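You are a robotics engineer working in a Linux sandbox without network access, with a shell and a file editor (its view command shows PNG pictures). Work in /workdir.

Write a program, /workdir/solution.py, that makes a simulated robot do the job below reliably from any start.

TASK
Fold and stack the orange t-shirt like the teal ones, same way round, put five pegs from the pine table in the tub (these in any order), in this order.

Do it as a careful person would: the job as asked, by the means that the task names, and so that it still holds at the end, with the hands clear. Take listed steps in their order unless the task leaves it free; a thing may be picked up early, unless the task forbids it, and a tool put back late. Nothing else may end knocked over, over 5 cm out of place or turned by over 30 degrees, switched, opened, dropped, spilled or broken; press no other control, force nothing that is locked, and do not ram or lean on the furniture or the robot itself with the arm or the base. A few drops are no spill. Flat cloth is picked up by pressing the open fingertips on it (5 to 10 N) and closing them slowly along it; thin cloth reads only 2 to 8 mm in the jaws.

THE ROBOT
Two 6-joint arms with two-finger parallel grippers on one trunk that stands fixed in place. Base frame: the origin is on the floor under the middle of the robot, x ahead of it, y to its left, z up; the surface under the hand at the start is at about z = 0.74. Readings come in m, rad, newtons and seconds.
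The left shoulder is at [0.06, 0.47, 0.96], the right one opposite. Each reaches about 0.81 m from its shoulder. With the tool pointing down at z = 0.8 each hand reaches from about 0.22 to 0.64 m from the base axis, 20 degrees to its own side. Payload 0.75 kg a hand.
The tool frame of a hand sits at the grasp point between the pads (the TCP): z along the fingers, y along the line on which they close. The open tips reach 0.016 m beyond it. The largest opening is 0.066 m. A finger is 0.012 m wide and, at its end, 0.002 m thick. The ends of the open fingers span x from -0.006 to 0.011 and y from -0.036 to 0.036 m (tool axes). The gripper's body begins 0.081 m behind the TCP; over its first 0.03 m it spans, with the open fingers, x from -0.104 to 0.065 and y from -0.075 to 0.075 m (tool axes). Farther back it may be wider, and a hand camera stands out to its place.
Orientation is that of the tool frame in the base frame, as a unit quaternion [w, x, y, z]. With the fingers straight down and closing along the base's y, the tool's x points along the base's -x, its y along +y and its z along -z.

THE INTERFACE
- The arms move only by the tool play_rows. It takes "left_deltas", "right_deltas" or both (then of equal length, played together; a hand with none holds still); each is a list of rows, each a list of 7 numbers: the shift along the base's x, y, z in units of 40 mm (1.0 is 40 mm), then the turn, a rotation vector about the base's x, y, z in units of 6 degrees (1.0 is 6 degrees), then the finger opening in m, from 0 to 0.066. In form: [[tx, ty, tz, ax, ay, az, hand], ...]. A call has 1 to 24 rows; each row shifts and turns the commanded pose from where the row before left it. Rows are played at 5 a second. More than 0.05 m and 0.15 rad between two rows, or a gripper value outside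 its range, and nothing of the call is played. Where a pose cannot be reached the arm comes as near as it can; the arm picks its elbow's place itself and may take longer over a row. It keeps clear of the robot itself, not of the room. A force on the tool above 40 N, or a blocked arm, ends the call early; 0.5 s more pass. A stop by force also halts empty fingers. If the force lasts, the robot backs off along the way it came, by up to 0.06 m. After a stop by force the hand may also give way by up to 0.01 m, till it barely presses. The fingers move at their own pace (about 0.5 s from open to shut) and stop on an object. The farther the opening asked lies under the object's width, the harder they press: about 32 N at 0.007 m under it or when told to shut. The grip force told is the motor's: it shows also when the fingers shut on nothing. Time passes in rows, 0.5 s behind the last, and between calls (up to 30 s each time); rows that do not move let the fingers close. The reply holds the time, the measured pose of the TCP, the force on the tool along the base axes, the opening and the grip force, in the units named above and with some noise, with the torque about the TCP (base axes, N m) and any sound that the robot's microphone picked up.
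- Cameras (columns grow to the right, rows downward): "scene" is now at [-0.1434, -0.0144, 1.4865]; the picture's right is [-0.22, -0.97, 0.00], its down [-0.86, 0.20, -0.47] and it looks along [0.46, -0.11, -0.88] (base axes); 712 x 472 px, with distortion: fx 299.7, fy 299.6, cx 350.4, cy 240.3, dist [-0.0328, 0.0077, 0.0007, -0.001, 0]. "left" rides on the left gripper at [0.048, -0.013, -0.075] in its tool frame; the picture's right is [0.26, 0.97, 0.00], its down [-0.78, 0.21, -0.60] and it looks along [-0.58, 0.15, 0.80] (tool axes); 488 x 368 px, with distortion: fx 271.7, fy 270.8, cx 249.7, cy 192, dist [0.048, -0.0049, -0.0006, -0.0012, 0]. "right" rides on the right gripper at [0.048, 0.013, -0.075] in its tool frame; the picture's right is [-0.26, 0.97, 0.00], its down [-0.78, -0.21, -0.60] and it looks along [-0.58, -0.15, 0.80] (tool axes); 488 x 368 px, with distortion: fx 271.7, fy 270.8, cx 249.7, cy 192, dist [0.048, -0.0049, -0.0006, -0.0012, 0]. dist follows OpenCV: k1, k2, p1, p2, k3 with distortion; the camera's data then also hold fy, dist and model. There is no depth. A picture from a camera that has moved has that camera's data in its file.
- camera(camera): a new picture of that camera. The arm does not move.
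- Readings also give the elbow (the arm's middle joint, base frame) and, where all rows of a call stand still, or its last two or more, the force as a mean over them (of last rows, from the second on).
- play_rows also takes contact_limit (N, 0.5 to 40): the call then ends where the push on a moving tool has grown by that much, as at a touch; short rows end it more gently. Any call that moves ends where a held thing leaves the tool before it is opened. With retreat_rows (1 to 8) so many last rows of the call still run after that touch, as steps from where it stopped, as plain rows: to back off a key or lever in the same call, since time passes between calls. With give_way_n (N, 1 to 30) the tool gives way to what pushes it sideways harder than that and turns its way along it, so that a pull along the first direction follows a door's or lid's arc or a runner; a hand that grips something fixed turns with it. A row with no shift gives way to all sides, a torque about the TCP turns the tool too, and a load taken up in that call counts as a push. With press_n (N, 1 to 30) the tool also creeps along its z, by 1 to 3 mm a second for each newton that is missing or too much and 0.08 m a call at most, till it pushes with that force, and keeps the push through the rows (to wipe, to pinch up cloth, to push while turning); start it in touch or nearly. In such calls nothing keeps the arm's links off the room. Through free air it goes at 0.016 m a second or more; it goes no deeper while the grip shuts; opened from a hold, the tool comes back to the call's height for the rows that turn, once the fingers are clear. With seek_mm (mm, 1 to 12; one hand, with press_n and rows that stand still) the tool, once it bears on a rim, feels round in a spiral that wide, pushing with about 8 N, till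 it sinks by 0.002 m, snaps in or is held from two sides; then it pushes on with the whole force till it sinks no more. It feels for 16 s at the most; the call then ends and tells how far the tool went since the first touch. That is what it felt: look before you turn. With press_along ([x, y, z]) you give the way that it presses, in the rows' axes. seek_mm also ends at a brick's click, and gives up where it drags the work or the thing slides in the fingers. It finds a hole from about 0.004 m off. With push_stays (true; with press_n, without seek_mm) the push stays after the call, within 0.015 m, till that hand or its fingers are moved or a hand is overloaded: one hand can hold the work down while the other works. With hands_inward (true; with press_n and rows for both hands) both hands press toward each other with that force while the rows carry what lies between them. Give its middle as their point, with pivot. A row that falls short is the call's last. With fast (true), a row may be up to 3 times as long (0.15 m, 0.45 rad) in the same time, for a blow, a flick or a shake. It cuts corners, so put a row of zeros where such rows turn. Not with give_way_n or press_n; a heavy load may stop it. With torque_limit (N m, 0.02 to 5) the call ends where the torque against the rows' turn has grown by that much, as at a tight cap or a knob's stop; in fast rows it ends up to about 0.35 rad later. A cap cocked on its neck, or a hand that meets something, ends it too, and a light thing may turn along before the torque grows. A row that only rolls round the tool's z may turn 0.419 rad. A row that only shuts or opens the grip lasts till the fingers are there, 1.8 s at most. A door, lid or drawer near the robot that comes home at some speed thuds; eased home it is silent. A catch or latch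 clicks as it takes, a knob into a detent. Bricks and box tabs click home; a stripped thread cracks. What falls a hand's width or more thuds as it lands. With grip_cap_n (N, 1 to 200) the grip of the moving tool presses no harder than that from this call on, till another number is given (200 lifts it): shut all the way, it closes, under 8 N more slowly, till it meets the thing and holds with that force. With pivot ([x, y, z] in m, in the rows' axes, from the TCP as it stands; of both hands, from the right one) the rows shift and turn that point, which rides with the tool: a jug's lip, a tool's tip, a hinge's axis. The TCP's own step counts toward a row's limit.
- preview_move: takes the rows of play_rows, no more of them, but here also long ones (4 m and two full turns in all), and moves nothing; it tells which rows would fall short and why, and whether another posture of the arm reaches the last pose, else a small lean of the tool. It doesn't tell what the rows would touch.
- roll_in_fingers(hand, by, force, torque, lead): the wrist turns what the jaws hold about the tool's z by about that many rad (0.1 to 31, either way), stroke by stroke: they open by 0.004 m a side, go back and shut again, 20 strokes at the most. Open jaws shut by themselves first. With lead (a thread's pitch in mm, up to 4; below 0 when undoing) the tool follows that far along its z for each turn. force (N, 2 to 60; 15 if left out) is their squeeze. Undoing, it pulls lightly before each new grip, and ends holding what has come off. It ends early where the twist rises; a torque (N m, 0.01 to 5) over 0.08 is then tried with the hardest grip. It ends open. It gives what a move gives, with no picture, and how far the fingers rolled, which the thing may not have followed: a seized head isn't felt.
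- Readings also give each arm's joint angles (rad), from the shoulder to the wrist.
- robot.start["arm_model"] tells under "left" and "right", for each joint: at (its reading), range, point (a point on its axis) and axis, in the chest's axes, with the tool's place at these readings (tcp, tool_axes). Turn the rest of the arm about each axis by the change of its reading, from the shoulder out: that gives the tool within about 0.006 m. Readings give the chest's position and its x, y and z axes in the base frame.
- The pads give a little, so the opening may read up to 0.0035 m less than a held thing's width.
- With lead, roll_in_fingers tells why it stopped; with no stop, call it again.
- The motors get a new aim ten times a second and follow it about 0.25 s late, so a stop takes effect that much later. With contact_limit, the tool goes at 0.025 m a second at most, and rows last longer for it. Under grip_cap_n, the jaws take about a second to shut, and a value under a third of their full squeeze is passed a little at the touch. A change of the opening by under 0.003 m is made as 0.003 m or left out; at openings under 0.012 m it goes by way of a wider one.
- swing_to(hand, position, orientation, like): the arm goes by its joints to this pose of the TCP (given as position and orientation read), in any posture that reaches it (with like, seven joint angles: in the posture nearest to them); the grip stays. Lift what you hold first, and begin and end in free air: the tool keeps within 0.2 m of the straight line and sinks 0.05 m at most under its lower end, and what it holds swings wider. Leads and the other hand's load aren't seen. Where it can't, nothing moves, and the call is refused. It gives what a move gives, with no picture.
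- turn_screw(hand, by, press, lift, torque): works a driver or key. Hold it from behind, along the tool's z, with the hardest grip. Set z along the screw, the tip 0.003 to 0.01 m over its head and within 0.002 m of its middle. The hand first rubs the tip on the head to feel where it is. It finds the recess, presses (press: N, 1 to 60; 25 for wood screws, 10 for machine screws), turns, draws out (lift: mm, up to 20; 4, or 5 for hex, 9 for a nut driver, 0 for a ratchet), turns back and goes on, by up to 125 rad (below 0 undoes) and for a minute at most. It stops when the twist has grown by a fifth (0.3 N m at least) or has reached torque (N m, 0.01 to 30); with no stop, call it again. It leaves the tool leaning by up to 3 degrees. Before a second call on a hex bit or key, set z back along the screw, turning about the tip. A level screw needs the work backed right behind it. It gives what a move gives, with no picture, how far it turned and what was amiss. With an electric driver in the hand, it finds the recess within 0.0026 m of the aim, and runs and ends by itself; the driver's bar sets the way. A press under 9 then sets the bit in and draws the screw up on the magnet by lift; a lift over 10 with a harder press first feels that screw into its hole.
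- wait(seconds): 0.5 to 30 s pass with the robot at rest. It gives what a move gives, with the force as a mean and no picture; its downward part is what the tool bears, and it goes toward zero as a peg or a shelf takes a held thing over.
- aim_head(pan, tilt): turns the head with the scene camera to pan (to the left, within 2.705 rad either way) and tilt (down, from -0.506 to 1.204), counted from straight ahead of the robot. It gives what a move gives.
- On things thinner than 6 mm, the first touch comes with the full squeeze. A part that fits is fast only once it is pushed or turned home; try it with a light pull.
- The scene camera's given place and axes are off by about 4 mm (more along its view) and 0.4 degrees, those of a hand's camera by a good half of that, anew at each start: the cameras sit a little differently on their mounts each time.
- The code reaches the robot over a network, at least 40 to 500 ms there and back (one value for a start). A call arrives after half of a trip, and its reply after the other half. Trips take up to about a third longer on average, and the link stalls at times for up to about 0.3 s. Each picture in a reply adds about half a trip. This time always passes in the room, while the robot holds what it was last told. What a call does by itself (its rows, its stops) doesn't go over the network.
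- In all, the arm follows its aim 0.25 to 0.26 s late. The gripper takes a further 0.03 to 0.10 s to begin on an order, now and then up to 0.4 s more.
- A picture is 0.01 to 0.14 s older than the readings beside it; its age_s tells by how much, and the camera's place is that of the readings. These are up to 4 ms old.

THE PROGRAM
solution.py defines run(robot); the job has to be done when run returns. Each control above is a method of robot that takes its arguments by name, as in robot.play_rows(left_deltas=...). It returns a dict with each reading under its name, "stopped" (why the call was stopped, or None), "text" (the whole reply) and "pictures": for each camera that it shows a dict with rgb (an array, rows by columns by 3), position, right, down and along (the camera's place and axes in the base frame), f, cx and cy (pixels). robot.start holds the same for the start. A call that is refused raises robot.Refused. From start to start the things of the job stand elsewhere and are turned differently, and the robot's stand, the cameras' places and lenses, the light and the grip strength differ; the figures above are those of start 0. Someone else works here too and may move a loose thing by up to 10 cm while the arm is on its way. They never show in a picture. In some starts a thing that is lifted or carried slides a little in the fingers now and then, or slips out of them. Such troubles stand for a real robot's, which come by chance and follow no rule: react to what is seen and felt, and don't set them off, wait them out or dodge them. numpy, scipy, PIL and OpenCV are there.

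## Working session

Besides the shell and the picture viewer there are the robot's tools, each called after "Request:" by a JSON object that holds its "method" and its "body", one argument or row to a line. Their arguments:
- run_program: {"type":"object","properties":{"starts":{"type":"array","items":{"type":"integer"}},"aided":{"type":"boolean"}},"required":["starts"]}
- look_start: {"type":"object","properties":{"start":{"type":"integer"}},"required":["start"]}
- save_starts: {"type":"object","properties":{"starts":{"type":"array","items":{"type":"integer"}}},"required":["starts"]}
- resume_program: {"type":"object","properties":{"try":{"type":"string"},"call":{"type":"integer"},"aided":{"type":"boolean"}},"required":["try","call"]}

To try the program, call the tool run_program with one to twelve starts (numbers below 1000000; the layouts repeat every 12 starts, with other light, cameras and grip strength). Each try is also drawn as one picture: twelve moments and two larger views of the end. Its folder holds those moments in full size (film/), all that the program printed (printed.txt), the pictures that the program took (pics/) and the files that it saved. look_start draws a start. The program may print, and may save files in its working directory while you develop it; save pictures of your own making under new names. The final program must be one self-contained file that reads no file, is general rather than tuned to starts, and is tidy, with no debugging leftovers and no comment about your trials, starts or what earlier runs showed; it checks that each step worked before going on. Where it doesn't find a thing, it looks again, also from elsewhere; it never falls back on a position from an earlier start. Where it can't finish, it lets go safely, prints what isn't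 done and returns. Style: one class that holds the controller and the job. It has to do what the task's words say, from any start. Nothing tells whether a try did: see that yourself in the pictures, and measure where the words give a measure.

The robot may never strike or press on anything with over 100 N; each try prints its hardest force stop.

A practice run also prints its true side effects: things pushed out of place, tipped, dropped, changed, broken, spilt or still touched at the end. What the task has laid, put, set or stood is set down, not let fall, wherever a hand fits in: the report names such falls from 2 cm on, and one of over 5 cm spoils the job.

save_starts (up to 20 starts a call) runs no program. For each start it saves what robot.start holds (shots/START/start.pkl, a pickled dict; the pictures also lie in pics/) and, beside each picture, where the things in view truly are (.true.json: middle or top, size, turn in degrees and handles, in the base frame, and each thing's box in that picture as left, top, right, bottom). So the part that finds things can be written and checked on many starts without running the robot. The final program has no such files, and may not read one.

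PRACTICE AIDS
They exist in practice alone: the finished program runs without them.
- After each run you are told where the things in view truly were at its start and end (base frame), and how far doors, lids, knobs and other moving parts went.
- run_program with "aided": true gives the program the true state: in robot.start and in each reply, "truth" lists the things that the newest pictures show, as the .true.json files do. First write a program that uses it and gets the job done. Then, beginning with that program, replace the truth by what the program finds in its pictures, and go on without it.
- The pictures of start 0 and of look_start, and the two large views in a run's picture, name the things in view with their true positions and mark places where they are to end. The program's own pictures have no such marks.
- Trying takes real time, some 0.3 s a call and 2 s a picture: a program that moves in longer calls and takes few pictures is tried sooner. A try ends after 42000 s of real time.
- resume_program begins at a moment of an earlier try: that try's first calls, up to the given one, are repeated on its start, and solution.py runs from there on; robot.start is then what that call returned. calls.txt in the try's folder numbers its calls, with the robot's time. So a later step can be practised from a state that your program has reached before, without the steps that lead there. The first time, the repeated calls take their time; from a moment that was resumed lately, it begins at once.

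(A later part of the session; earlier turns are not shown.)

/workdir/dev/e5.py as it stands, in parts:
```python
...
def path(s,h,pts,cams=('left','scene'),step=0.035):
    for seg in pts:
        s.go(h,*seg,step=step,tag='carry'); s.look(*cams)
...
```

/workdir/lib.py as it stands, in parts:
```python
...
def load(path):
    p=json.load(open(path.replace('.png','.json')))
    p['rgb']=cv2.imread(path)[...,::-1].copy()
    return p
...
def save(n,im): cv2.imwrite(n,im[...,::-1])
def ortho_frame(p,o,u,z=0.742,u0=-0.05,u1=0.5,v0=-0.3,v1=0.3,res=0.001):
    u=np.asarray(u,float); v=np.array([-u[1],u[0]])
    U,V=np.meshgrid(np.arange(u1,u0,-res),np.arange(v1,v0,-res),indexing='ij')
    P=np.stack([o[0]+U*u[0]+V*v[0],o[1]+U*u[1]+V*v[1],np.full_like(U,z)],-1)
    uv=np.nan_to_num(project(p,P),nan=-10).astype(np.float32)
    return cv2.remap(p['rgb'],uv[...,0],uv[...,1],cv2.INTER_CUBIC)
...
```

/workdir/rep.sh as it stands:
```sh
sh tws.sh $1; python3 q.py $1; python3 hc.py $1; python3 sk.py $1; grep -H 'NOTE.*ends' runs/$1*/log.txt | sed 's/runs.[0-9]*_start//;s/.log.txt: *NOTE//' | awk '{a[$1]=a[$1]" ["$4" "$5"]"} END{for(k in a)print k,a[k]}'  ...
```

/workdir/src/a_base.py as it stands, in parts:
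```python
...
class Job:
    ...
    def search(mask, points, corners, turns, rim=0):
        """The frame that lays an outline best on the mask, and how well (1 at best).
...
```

```bash
cd /workdir && sh rep.sh 055 2>&1 | cut -c1-260; cat tws.sh; tail -30 runs/055_start190/log.txt | cut -c1-220
```

```text
055 180  227  195   87    2 |   -1    2   -6   11 |    5    8    6   10 |   11    9   39    1 du: 0.018, df: 0.001
055 181  223  200   89   -1 |   -8    3    6    5 |    4    7    5    6 |    5    7   35    4 
055 182  237  210   85    2 |    8    2    3   18 |    4   10    4   11 |   -2    4   38   -3 du: 0.018, df: 0.001
055 183  239  193   88    0 |    4    6    1    3 |    2    6    9    5 |    2   17   31    0 
055 184  221  195   89    4 |   -8    1   -3   14 |    6    6    2    9 |   20    9   38    5 
055 185  227  204   88   -2 |    5   -5    3   13 |    4    9    1   13 |   -0   -0   36    1 du: 0.018, df: 0.001
055 186  238  194   88   -0 |    9   -0    1    4 |    3   10    5    7 |    5    8   37    1 
055 187  230  190   88   -5 |   -3    9    5   -4 |    5    5    3   11 |   -1   20   33    0 du: 0.018, df: 0.001
055 188  232  205   88   -1 |    7   -3    4   12 |    3   10    7    8 |   -0    5   32  -31 
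055 189  226  201   89   -3 |    3   -4   14    3 |    4    9    2    3 |   -7    2   43    1 du: 0.018, df: 0.001
055 191  235  196   90  -10 |    4   13   22    3 |    5    9    5    1 |    0    6   32    1 du: 0.018, df: 0.001
        230  196   88   -1 |    4    2    3    5 |    4    9    5    8 |    0    7   36    1
          6    6    1    4 |    6    5    7    6 |    1    2    2    4 |    7    6    3    9
          L    W fill  rot | over: near far r l  | stick near far r l  | neck v,u top low
055 180  97,  69  96, -55 |  -2,  71  10, -55 | 121,  52  49, -57 | 121,  47  53, -55 | 122,  40  53, -56 |  25,  58  35, -57   5,  11
055 181  71,  46  53, -51 |  45,  58  65, -28 |  58,  44  63, -44 |  51,  44  63, -41 |  50,  44  66, -39 |   3,  62  37, -64  11,   9
055 182  98,  56  65, -67 |  63,  46  63, -74 |  57,  34  58, -83 |  56,  38  63, -78 |  57,  38  65, -77 |  24, 102  53, -80  -5,   5
055 183  96,  57  63, -52 | -18,  46  -1, -59 |  91,  32  76, -71 |  83,  31  76, -73 |  60,  48  80, -69 |  36,  50  75, -71  19,   1
055 184  77,  61  90, -44 |  48,  41  -4, -43 |  63,  26  -1, -34 |  76,   9  19, -42 |  74,  -0  32, -47 |  10,  17  18, -52   2,  14
055 185  90,  62  93, -56 |  82,  70  55, -55 | 111,  54  79, -64 | 111,  58  82, -60 | 113,  54  83, -61 |  13, 108  28, -72  -7,   8
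055 186  66,  46  72, -48 |  -4,  40  -3, -53 |  79,  14  63, -69 |  83,  14  69, -65 |  86,  12  70, -67 |  49,  34  52, -70   7,  -5
055 187  85,  66  64, -38 | -31,  49  28, -42 |  83,  63  60, -52 |  82,  63  63, -50 |  83,  61  63, -53 |  58,  52  55, -49  27, -14
055 188  94,  68  87, -45 |  45,  68  35, -38 |  64,  59  48, -47 |  60,  63  51, -44 |  62,  62  50, -47 |  30, 121  50, -52  11,  16
055 189 115,  60  60, -51 |   5,  51  -8, -53 |  58,  26  31, -58 |  59,  28  37, -56 |  50,  27  38, -55 |  25,  28  29, -59 -14,   3
055 191 103,  66  95, -72 |  15,  56 -13, -84 | 110,  27  62, -94 | 111,  24  65, -93 | 112,  21  65, -93 |  16,  19  52, -99  20,  28
median   94,  61  72, -51 |  15,  51  10, -53 |  79,  34  60, -58 |  82,  38  63, -56 |  74,  40  65, -56 |  25,  52  50, -64 |   7,   8
055 182 at  386,  25 cmd   14, -14 hand   16, -11 | neck   -5,   5 by   11, -10 | mid   10,  -5 | hem    6,   2    9,  -8 [-2,-1,19]
055 187 at  344,  -6 cmd   -5,  23 hand   -2,  15 | neck   27, -14 by   -1,  17 | mid   -1,   8 | hem   -6,  16    2,   5 [0,1,19]
055 189 at  367,  32 cmd   10,  10 hand   15,   9 | neck  -14,   3 by    6,  -3 | mid    6,   3 | hem    6,   7    2,  -1 [3,0,17]
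055 191 at  336, -23 cmd  -15,  -7 hand   -7,  -4 | neck   20,  28 by   -5,  -4 | mid   -1,  -3 | hem   -1,  -5   -1,  -1 [-2,-1,22]
055 191 at  346, -22 cmd  -16, -19 hand   -6, -10 | neck   18,  45 by   -3, -16 | mid   -3,  -7 | hem   -2,  -4   -7, -12 [-1,-3,21]
180  [0+1j 0+9j] [1-0j 1+9j]
181  [1+1j 1+8j] [0+0j 0+10j]
182  [-11-1j -11+11j] [-1-6j -1+5j] [-2-6j -2+5j] [-4-11j -4-4j] [-4-9j -4-4j] [-4-11j -4+3j]
183  [1+2j 1+1j] [1+2j 1+3j]
184  [3-3j 3+8j] [4-2j 4+11j]
185  [-6+1j -6+2j] [-5-0j -5+4j]
186  [-6-4j -6-1j] [-5-2j -5+2j]
187  [4-5j 4-16j] [4+0j 4-3j] [4+1j 4-3j]
188  [-5+3j -5+2j] [-5+2j -5+3j]
189  [-9-5j -9-7j] [-4-3j -4-6j] [-3-4j -3-6j]
191  [8+7j 8+6j] [5+5j 5+3j] [7+5j 7+5j] [6+5j 6+9j] [9+9j 9+16j] [6+5j 6+6j]
for k in 0 1 3; do python3 tw.py $k $1; cp /tmp/a.png /tmp/k$k.png; done
RES=0.00238 python3 sn.py /tmp/k4.png $1 all end 12; RES=0.00238 python3 sn.py /tmp/k5.png $1 all packet 12
python3 -c "
import cv2,numpy as np
I=[cv2.imread(f'/tmp/k{k}.png') for k in (5,0,1,3,4)]
cv2.imwrite('/tmp/a.png',np.vstack([cv2.resize(i,(1536,i.shape[0])) for i in I]))"
lay_over  #12 t=22/184 r tip=[0.588,-0.155,0.02] lag=[9,2,7] L=34 F=[-13,-11,5] o=3.1 g=33 
lay_over  #13 t=24/203 r tip=[0.588,-0.157,0.02] lag=[9,4,11] L=34 F=[-6,-6,-2] o=11.9 g=0 
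lay_over  #14 t=25/215 r tip=[0.601,-0.113,0.029] lag=[4,-1,3] L=38 F=[-16,-17,6] o=11.9 g=0 
lay_over  #15 t=27/232 r tip=[0.598,-0.096,0.092] lag=[5,2,9] L=40 F=[7,7,-6] o=49.6 g=0 
park      #16 t=31/254 r tip=[0.256,-0.481,0.286] lag=[4,1,-6] L=1 F=[8,1,1] o=65.6 g=0 
   FIND #17 scene orange (0.254,-0.211)@5.8 mid (0.590,-0.177) [-25.0, -9.0, 0.0] 0.71 0.80
   SHIRT side own (0.027,-0.036,0.021) (0.009,0.175,0.002) (0.354,0.259,0.002) (0.288,0.032,0.034) neck (0.439,0.006,0.002) top 0.045 mid (0.238,0.049,0.006)
   NOTE #17 stray -1 u=0.02 0.000
   FIND #18 scene orange (0.254,-0.211)@5.8 mid (0.590,-0.177) [-25.0, -9.0, 0.0] 0.71 0.79
   GOAL (0.254,-0.226)@5.8
pinch     #19 t=37/260 r tip=[0.532,0.029,0.02] lag=[8,4,7] L=35 F=[4,4,5] o=35.7 g=0 
   PEEK #20 right orange 41 [2, 16] (1.0,6.9)
pinch     #21 t=39/261 r tip=[0.533,0.039,0.019] lag=[8,2,4] L=35 F=[-16,-20,6] o=35.7 g=0 
press     #22 t=41/270 r tip=[0.541,0.044,0.006] lag=[3,-3,-7] L=37 F=[-17,-17,12] o=35.4 g=0 
pinch     #23 t=43/306 r tip=[0.549,0.028,0.005] lag=[5,-2,-6] L=36 F=[13,18,0] o=3.7 g=8 
pinch     #24 t=45/333 r tip=[0.55,0.027,0.005] lag=[4,0,-6] L=36 F=[16,21,0] o=3.1 g=28 
pinch     #25 t=46/350 r tip=[0.549,0.021,0.005] lag=[5,6,4] L=35 F=[11,12,-3] o=3.1 g=27 
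lay_over  #26 t=47/365 r tip=[0.548,0.016,0.005] lag=[6,10,13] L=34 F=[18,22,-8] o=3.1 g=28 
lay_over  #27 t=51/419 r tip=[0.593,-0.183,0.025] lag=[5,5,3] L=35 F=[-26,-7,5] o=2.7 g=27 
lay_over  #28 t=52/441 r tip=[0.594,-0.183,0.027] lag=[4,5,2] L=35 F=[-23,-5,3] o=11.9 g=0 
lay_over  #29 t=54/462 r tip=[0.602,-0.222,0.018] lag=[11,7,14] L=36 F=[26,8,-10] o=11.9 g=0 
lay_over  #30 t=56/471 r tip=[0.605,-0.239,0.085] lag=[10,4,14] L=36 F=[16,3,-7] o=50.7 g=0 
park      #31 t=59/473 r tip=[0.254,-0.48,0.288] lag=[6,0,-8] L=2 F=[9,1,5] o=66.0 g=0 
   FIND #32 scene orange None 0.36 0.85
   FIND #34 scene orange None 0.34 0.85
   FIND #36 scene orange None 0.37 0.86
watch     #37 t=67/480 r tip=[0.391,-0.222,0.348] lag=[-2,-2,-4] L=24 F=[-18,-11,-12] o=66.0 g=0 
   FIND #38 right orange None 0.29 0.84
watch     #39 t=70/483 r tip=[0.383,-0.539,0.351] lag=[-1,-2,-7] L=22 F=[-16,5,-10] o=66.0 g=0 
   FIND #40 right orange None 0.17 0.14
```

View /tmp/a.png

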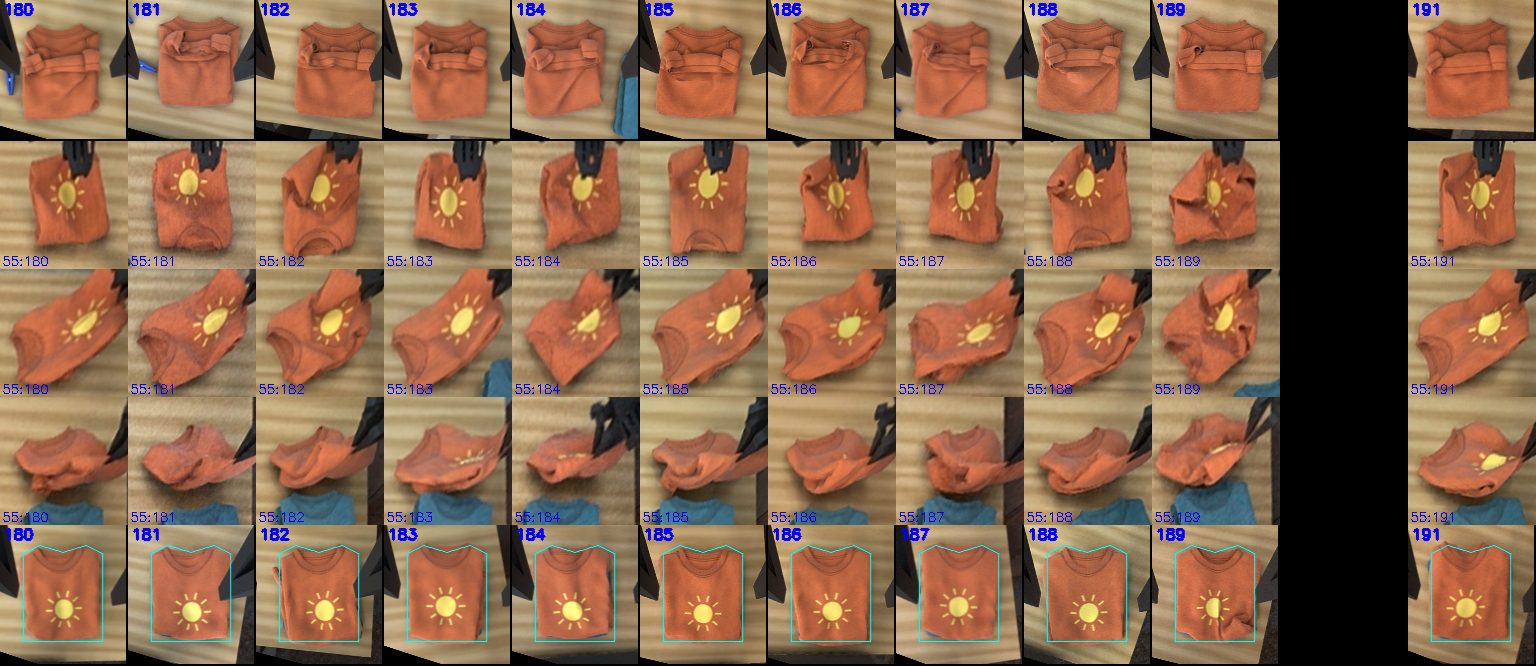

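```bash
cd /workdir && ls runs/055_start190/ runs/055_start190/pics | head -40; cat lib.py; cat colstat.py | head -50; grep -h 'FIND' runs/055*/log.txt | awk '{print $4,$(NF-1),$NF}' | sort | awk '$1=="orange"{printf "%s/%s ",$2,$3}'
```

```text
runs/055_start190/:
calls.txt
film
film.png
log.txt
pics
printed.txt
solution.py

runs/055_start190/pics:
000_left.json
000_left.png
000_right.json
000_right.png
000_scene.json
000_scene.png
004_scene.json
004_scene.png
006_right.json
006_right.png
022_scene.json
022_scene.png
023_scene.json
023_scene.png
026_right.json
026_right.png
041_scene.json
041_scene.png
043_scene.json
043_scene.png
045_scene.json
045_scene.png
047_right.json
047_right.png
050_right.json
050_right.png
import numpy as np, cv2, pickle, json
def project(p, P):
    P=np.asarray(P,float); d=P-np.asarray(p['position'])
    x=d@np.asarray(p['right']); y=d@np.asarray(p['down']); z=d@np.asarray(p['along'])
    z=np.where(z>1e-3,z,np.nan)
    x=x/z;y=y/z
    k1,k2,p1,p2,k3=p['dist']; r=x*x+y*y
    s=1+k1*r+k2*r*r+k3*r**3
    u=x*s+2*p1*x*y+p2*(r+2*x*x); v=y*s+p1*(r+2*y*y)+2*p2*x*y
    return np.stack([p['f']*u+p['cx'],p['fy']*v+p['cy']],-1)
def ortho(p,z=0.742,x0=0.1,x1=0.9,y0=-0.8,y1=0.6,res=0.001):
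    xs=np.arange(x1,x0,-res); ys=np.arange(y1,y0,-res)
    X,Y=np.meshgrid(xs,ys,indexing='ij')
    uv=np.nan_to_num(project(p,np.stack([X,Y,np.full_like(X,z)],-1)),nan=-10).astype(np.float32)
    return cv2.remap(p['rgb'],uv[...,0],uv[...,1],cv2.INTER_CUBIC)
def load(path):
    p=json.load(open(path.replace('.png','.json')))
    p['rgb']=cv2.imread(path)[...,::-1].copy()
    return p
def grid(im,x0=0.1,x1=0.9,y0=-0.8,y1=0.6,res=0.001,step=0.1):
    im=im.copy()
    for x in np.arange(np.ceil(x0/step)*step,x1,step):
        r=int(round((x1-x)/res)); cv2.line(im,(0,r),(12,r),(255,255,0),1); cv2.putText(im,f'{x:.2f}',(14,r+4),0,0.4,(255,255,0),1)
        for y in np.arange(np.ceil(y0/step)*step,y1,step):
            c=int(round((y1-y)/res)); cv2.drawMarker(im,(c,r),(255,255,255),cv2.MARKER_CROSS,5,1)
    for y in np.arange(np.ceil(y0/step)*step,y1,step):
        c=int(round((y1-y)/res)); cv2.putText(im,f'{y:.2f}',(c-15,12),0,0.4,(255,255,0),1)
    return im
def save(n,im): cv2.imwrite(n,im[...,::-1])
def ortho_frame(p,o,u,z=0.742,u0=-0.05,u1=0.5,v0=-0.3,v1=0.3,res=0.001):
    u=np.asarray(u,float); v=np.array([-u[1],u[0]])
    U,V=np.meshgrid(np.arange(u1,u0,-res),np.arange(v1,v0,-res),indexing='ij')
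    P=np.stack([o[0]+U*u[0]+V*v[0],o[1]+U*u[1]+V*v[1],np.full_like(U,z)],-1)
    uv=np.nan_to_num(project(p,P),nan=-10).astype(np.float32)
    return cv2.remap(p['rgb'],uv[...,0],uv[...,1],cv2.INTER_CUBIC)
def truth(i,name):
    for c in ('scene','right','left'):
        for t in json.load(open(f'shots/{i}/pics/000_{c}.true.json'))['things']:
            if t['name']==name: return t
import glob as _g
def picmap(d):
    calls=[int(l.split()[0]) for l in open(d+'/calls.txt') if l.split()[3:4]==['camera']]
    fs=sorted((f for f in _g.glob(d+'/pics/*.png') if '/000_' not in f),key=lambda f:int(f.split('/')[-1].split('_')[0]))
    off=0
    if len(calls)>len(fs):
        calls=calls[-len(fs):]; off=calls[0]
    return dict(zip([c-off for c in calls],fs))
from lib import *
def ab(px):
    px=px.astype(float)+4; return np.log(px[...,0]/px[...,1]),np.log(px[...,2]/px[...,1]),px.mean(-1)
for i in range(20):
    d=pickle.load(open(f'shots/{i}/start.pkl','rb')); p=d['pictures']['scene']
    t=truth(i,'orange t-shirt'); c=np.array(t['centre'])
    def samp(x,y,z,r,q=(50,)):
        g=np.stack(np.meshgrid(np.linspace(-r,r,21),np.linspace(-r,r,21)),-1).reshape(-1,2)+[x,y]
        uv=project(p,np.c_[g,np.full(len(g),z)]).round().astype(int)
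        a,b,l=ab(p['rgb'][uv[:,1].clip(0,471),uv[:,0].clip(0,711)])
        return ' '.join(f'{np.percentile(a,k):5.2f}' for k in q)+' |'+' '.join(f'{np.percentile(b,k):5.2f}' for k in q)+f' {np.median(l):4.0f}'
    print(i,'shirt',samp(c[0]-0.1,c[1],.742,.06,(2,50)),' table',samp(0.34,c[1]+0.52,.74,.08,(50,95)),' pile',samp(0.34,c[1]-0.37,.78,.04),' plate',samp(0.1,0,.83,.04))
0.17/0.14 0.29/0.84 0.34/0.85 0.36/0.85 0.37/0.86 0.53/0.91 0.54/0.91 0.54/0.91 0.61/0.88 0.61/0.88 0.61/0.90 0.61/0.90 0.61/0.92 0.61/0.92 0.63/0.93 0.64/0.79 0.64/0.80 0.65/0.92 0.65/0.92 0.67/0.81 0.67/0.82 0.69/0.82 0.69/0.93 0.70/0.93 0.70/0.95 0.71/0.79 0.71/0.80 0.73/0.81 0.73/0.89 0.73/0.92 0.73/0.92 0.74/0.87 0.74/0.94 0.76/0.96 0.77/0.78 0.77/0.80 0.77/0.80 0.78/0.80 0.78/0.81 0.78/0.81 0.78/0.81 0.78/0.90 0.78/0.96 0.79/0.84 0.79/0.84 0.79/0.95 0.79/0.96 0.80/0.79 0.81/0.81 0.81/0.81 0.81/0.81 0.81/0.90 0.81/0.94 0.83/0.82 0.83/0.94 0.84/0.80 0.84/0.80 0.84/0.90 0.85/0.79 0.85/0.79 0.87/0.80 0.87/0.80 0.88/0.96 0.88/0.97 0.89/0.82 0.89/0.93 0.90/0.80 0.90/0.80 0.91/0.74 0.91/0.78 0.91/0.80 0.91/0.80 0.91/0.87 0.91/0.92 0.91/0.92 0.91/0.94 0.92/0.78 0.92/0.80 0.92/0.99 0.93/0.79 0.93/0.84 0.93/0.84 0.93/0.94 0.93/0.97 0.94/0.74 0.94/0.74 0.94/0.78 0.94/0.78 0.94/0.91 0.95/0.99 
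```

```bash
cd /workdir && cat > /tmp/v.py <<'E'
import sys; sys.path.insert(0,'/workdir')
from lib import *
ims=[]
for f in ('004_scene','022_scene','041_scene','047_right'):
    p=load(f'runs/055_start190/pics/{f}.png')
    ims.append(ortho_frame(p,(0.254,-0.211),(np.cos(.1),np.sin(.1)),res=0.0014))
save('/tmp/a.png',np.hstack(ims))
E
python3 /tmp/v.py; head -16 runs/055_start190/log.txt | cut -c1-200; grep -H -A1 'FIND' runs/055*/log.txt | grep -B1 'SHIRT side' | grep FIND | cut -c5-200
```

```text
190 {}
park      #1 t=4/2 l tip=[0.255,0.479,0.281] lag=[5,1,-1] L=1 F=[11,-1,4] o=66.0 g=0 
park      #1 t=4/2 r tip=[0.256,-0.481,0.286] lag=[4,1,-6] L=1 F=[11,2,4] o=66.0 g=0 
   FIND #3 scene orange (0.258,-0.208)@6.0 mid (0.593,-0.173) [0.0, 0.0, 0.0] 0.94 0.91
   GOAL (0.258,-0.208)@6.0
pinch     #4 t=9/7 r tip=[0.578,-0.388,0.024] lag=[9,-1,3] L=1 F=[5,0,4] o=36.0 g=0 
   PEEK #5 right orange 41 [0, 19] (0.2,0.5)
press     #6 t=11/14 r tip=[0.588,-0.387,0.001] lag=[3,-2,-1] L=1 F=[-19,-2,6] o=36.0 g=0 
press     #7 t=12/28 r tip=[0.589,-0.387,0.001] lag=[2,-2,-7] L=1 F=[-22,-4,13] o=36.0 g=1 
pinch     #8 t=15/70 r tip=[0.597,-0.373,0.001] lag=[1,1,-7] L=1 F=[-20,-6,10] o=4.1 g=10 
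pinch     #9 t=16/96 r tip=[0.597,-0.373,0.001] lag=[1,0,-8] L=1 F=[-20,-6,8] o=3.4 g=33 
pinch     #10 t=18/117 r tip=[0.594,-0.371,0.005] lag=[4,-1,1] L=1 F=[23,4,-8] o=3.4 g=33 
lay_over  #11 t=19/133 r tip=[0.592,-0.372,0.014] lag=[7,0,4] L=1 F=[-2,0,-8] o=3.4 g=33 
lay_over  #12 t=22/184 r tip=[0.588,-0.155,0.02] lag=[9,2,7] L=34 F=[-13,-11,5] o=3.1 g=33 
lay_over  #13 t=24/203 r tip=[0.588,-0.157,0.02] lag=[9,4,11] L=34 F=[-6,-6,-2] o=11.9 g=0 
lay_over  #14 t=25/215 r tip=[0.601,-0.113,0.029] lag=[4,-1,3] L=38 F=[-16,-17,6] o=11.9 g=0 
/055_start180/log.txt:   FIND #19 scene orange (0.212,-0.288)@6.0 mid (0.548,-0.253) [3.0, -5.0, 0.0] 0.90 0.80
/055_start180/log.txt:   FIND #35 scene orange (0.211,-0.290)@6.9 mid (0.546,-0.249) [-3.0, -5.0, -15.0] 0.78 0.80
/055_start181/log.txt:   FIND #17 scene orange (0.199,-0.290)@5.7 mid (0.535,-0.257) [3.0, -16.0, 0.0] 0.87 0.80
/055_start181/log.txt:   FIND #33 scene orange (0.199,-0.303)@8.0 mid (0.534,-0.255) [5.0, -36.0, 0.0] 0.67 0.82
/055_start182/log.txt:   FIND #19 scene orange (0.242,-0.142)@5.7 mid (0.578,-0.108) [-2.0, 4.0, 0.0] 0.91 0.92
/055_start182/log.txt:   FIND #48 scene orange (0.239,-0.245)@10.0 mid (0.571,-0.187) [-3.0, -13.0, -15.0] 0.69 0.93
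/055_start183/log.txt:   FIND #19 scene orange (0.267,-0.195)@6.7 mid (0.603,-0.156) [-5.0, -9.0, 0.0] 0.84 0.80
/055_start183/log.txt:   FIND #48 scene orange (0.258,-0.239)@9.6 mid (0.591,-0.183) [-8.0, -19.0, -18.0] 0.54 0.91
/055_start184/log.txt:   FIND #17 scene orange (0.202,-0.099)@5.7 mid (0.537,-0.065) [-3.0, -32.0, 0.0] 0.77 0.80
/055_start184/log.txt:   FIND #45 scene orange (0.196,-0.197)@7.0 mid (0.531,-0.155) [-2.0, -23.0, 0.0] 0.64 0.80
/055_start185/log.txt:   FIND #17 scene orange (0.203,-0.188)@3.3 mid (0.539,-0.169) [7.0, -19.0, 0.0] 0.85 0.79
/055_start185/log.txt:   FIND #32 scene orange (0.202,-0.188)@3.3 mid (0.539,-0.168) [4.0, -17.0, 0.0] 0.78 0.81
/055_start186/log.txt:   FIND #17 scene orange (0.227,-0.198)@8.2 mid (0.561,-0.150) [-0.0, -26.0, 0.0] 0.80 0.79
/055_start186/log.txt:   FIND #32 scene orange (0.224,-0.198)@9.0 mid (0.557,-0.145) [1.0, -27.0, -22.0] 0.61 0.88
/055_start187/log.txt:   FIND #16 scene orange (0.220,-0.306)@8.3 mid (0.554,-0.258) [-3.0, -25.0, 0.0] 0.81 0.81
/055_start187/log.txt:   FIND #32 scene orange (0.218,-0.293)@7.2 mid (0.552,-0.250) [-4.0, -16.0, -17.0] 0.65 0.92
/055_start188/log.txt:   FIND #18 scene orange (0.206,-0.301)@6.2 mid (0.541,-0.265) [17.0, -25.0, 0.0] 0.91 0.80
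/055_start188/log.txt:   FIND #35 scene orange (0.206,-0.304)@6.0 mid (0.542,-0.269) [5.0, -22.0, -16.0] 0.79 0.84
/055_start189/log.txt:   FIND #19 scene orange (0.215,-0.089)@7.2 mid (0.550,-0.047) [3.0, 15.0, 0.0] 0.94 0.78
/055_start189/log.txt:   FIND #47 scene orange (0.217,-0.236)@12.7 mid (0.546,-0.162) [9.0, -8.0, -9.0] 0.93 0.84
/055_start190/log.txt:   FIND #17 scene orange (0.254,-0.211)@5.8 mid (0.590,-0.177) [-25.0, -9.0, 0.0] 0.71 0.80
/055_start191/log.txt:   FIND #17 scene orange (0.260,-0.248)@6.3 mid (0.595,-0.210) [-0.0, -12.0, 0.0] 0.88 0.97
/055_start191/log.txt:   FIND #32 scene orange (0.255,-0.247)@7.1 mid (0.590,-0.206) [2.0, -14.0, -13.0] 0.79 0.96
```

View /tmp/a.png

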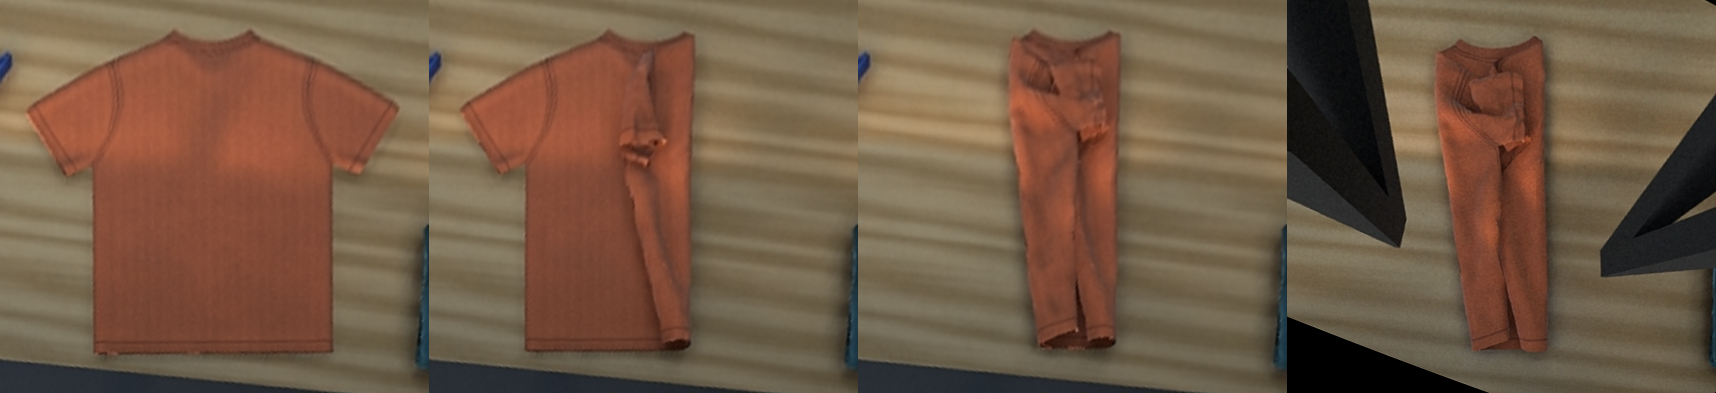

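```bash
cd /workdir && cat > /tmp/v.py <<'E'
import glob,re,numpy as np
rows=[]
for f in sorted(glob.glob('runs/0[3-5]*/log.txt')):
    L=open(f).read().split('\n')
    for i,l in enumerate(L):
        if l.startswith('lay_over') and re.search(r'o=1[0-4]\.',l) and L[i-1].startswith('lay_over') and not re.search(r'o=1[0-4]\.',L[i-1]):
            o=[float(re.search(r'o=([-\d.]+)',x).group(1)) for x in L[i-1:i+2]]
            g=float(re.search(r'g=([-\d.]+)',L[i-1]).group(1))
            z=[eval(re.search(r'tip=(\S+)',x).group(1))[2] for x in L[i-1:i+2]]
            fl=next((x for x in L[i:i+8] if 'FIND' in x),None)
            if fl and 'None' not in fl:
                s=eval(re.search(r'\[.*\]',fl).group(0))
                side=sum('stray -1' in x for x in L[:i])
                rows.append((f[5:-8],side,o,g,z,s))
r=[x for x in rows if x[1]==0]
print(len(r))
for x in sorted(r,key=lambda x:x[5][0])[:14]+sorted(r,key=lambda x:x[5][0])[-6:]: print(x)
print(np.percentile([x[5][0] for x in r],[2,10,25,50,75,90,98]))
for lo,hi in ((0,11.7),(11.7,11.85),(11.85,11.95),(11.95,12.05),(12.05,12.15),(12.15,20)):
    v=[x[5][0] for x in r if lo<=np.mean(x[2][1:])<hi]; print(lo,hi,len(v),np.round(np.mean(v),1) if v else '',np.round(np.std(v),1) if v else '')
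r=[x for x in rows if x[1]>0]
for x in sorted(r,key=lambda x:x[5][0])[:10]: print(x)
E
python3 /tmp/v.py; ls runs | sed 's/_.*//' | uniq -c | tail -30 | tr '\n' ' '
```

```text
86
('055_start190', 0, [3.1, 11.9, 11.9], 33.0, [0.02, 0.02, 0.029], [-25.0, -9.0, 0.0])
('047_start62', 0, [3.2, 12.2, 12.2], 27.0, [0.019, 0.019, 0.019], [-22.0, 0.0, 0.0])
('045_start63', 0, [3.4, 12.2, 12.2], 33.0, [0.019, 0.017, 0.027], [-20.0, -3.0, 0.0])
('044_start62', 0, [3.2, 12.2, 12.2], 27.0, [0.017, 0.017, 0.019], [-12.0, 2.0, 0.0])
('053_start163', 0, [3.4, 12.3, 12.3], 32.0, [0.021, 0.023, 0.026], [-11.0, -30.0, 0.0])
('046_start64', 0, [3.2, 10.1, 13.3], 27.0, [0.019, 0.018, 0.031], [-10.0, -35.0, 0.0])
('044_start64', 0, [3.2, 10.1, 10.1], 27.0, [0.019, 0.018, 0.031], [-9.0, -35.0, 0.0])
('045_start64', 0, [2.9, 12.2, 12.2], 27.0, [0.018, 0.016, 0.033], [-7.0, -33.0, 0.0])
('042_start99', 0, [3.1, 13.1, 12.8], 33.0, [0.017, 0.023, 0.028], [-6.0, -19.0, 0.0])
('051_start132', 0, [3.0, 12.2, 12.2], 33.0, [0.025, 0.026, 0.014], [-6.0, -18.0, 0.0])
('055_start183', 0, [2.7, 12.1, 11.7], 32.0, [0.021, 0.019, 0.029], [-5.0, -9.0, 0.0])
('042_start107', 0, [3.1, 12.2, 12.2], 29.0, [0.022, 0.021, 0.016], [-4.0, -15.0, 0.0])
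('045_start60', 0, [3.3, 11.6, 11.6], 34.0, [0.024, 0.028, 0.026], [-4.0, -29.0, 0.0])
('051_start133', 0, [3.5, 11.7, 11.7], 22.0, [0.023, 0.026, 0.015], [-4.0, -11.0, 0.0])
('055_start185', 0, [3.0, 12.2, 12.2], 33.0, [0.024, 0.024, 0.015], [7.0, -19.0, 0.0])
('045_start70', 0, [2.7, 12.6, 12.6], 30.0, [0.016, 0.018, 0.027], [9.0, -13.0, 0.0])
('042_start105', 0, [3.7, 11.7, 11.7], 22.0, [0.018, 0.016, 0.024], [11.0, -23.0, 0.0])
('042_start98', 0, [3.5, 12.0, 12.0], 32.0, [0.018, 0.018, 0.024], [11.0, -10.0, 0.0])
('055_start188', 0, [2.9, 11.8, 11.8], 27.0, [0.023, 0.023, 0.024], [17.0, -25.0, 0.0])
('044_start61', 0, [0.0, 12.0, 12.0], 20.0, [0.024, 0.027, 0.026], [34.0, 43.0, 0.0])
[-20.6  -6.   -2.    1.    3.    6.   12.8]
0 11.7 13 -0.3 3.3
11.7 11.85 8 2.5 7.9
11.85 11.95 5 -7.2 9.0
11.95 12.05 8 5.4 11.5
12.05 12.15 4 4.0 1.9
12.15 20 47 -0.5 6.1
('045_start63', 1, [3.0, 12.0, 12.0], 31.0, [0.025, 0.028, 0.027], [-11.0, -21.0, -14.0])
('044_start62', 1, [0.0, 12.0, 12.0], 20.0, [0.024, 0.025, 0.029], [-8.0, -2.0, -14.0])
('055_start183', 1, [2.7, 12.5, 12.5], 33.0, [0.025, 0.026, 0.03], [-8.0, -19.0, -18.0])
('044_start62', 1, [2.5, 12.6, 12.6], 25.0, [0.027, 0.028, 0.029], [-7.0, -13.0, -15.0])
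('047_start62', 1, [2.1, 12.2, 12.2], 27.0, [0.023, 0.024, 0.028], [-6.0, -26.0, -16.0])
('053_start163', 1, [3.0, 12.2, 12.2], 32.0, [0.025, 0.026, 0.029], [-6.0, -23.0, -25.0])
('042_start99', 1, [2.7, 11.7, 11.7], 33.0, [0.025, 0.026, 0.028], [-5.0, -18.0, -23.0])
('044_start60', 1, [3.3, 10.2, 10.2], 27.0, [0.024, 0.025, 0.013], [-5.0, -14.0, 0.0])
('042_start102', 1, [2.7, 12.3, 12.3], 32.0, [0.026, 0.026, 0.03], [-4.0, -20.0, -17.0])
('044_start60', 2, [3.3, 12.2, 12.2], 33.0, [0.025, 0.025, 0.03], [-4.0, -18.0, -21.0])
      1 021       1 022       1 023       1 024      12 025      12 027      12 028      12 030      12 031       1 032       1 033       1 034       1 035       1 036       1 037       1 038       1 039       1 040       1 041      12 042       1 043      12 044      12 045       9 046       7 047      12 048      12 049      12 051      12 053      12 055 
```

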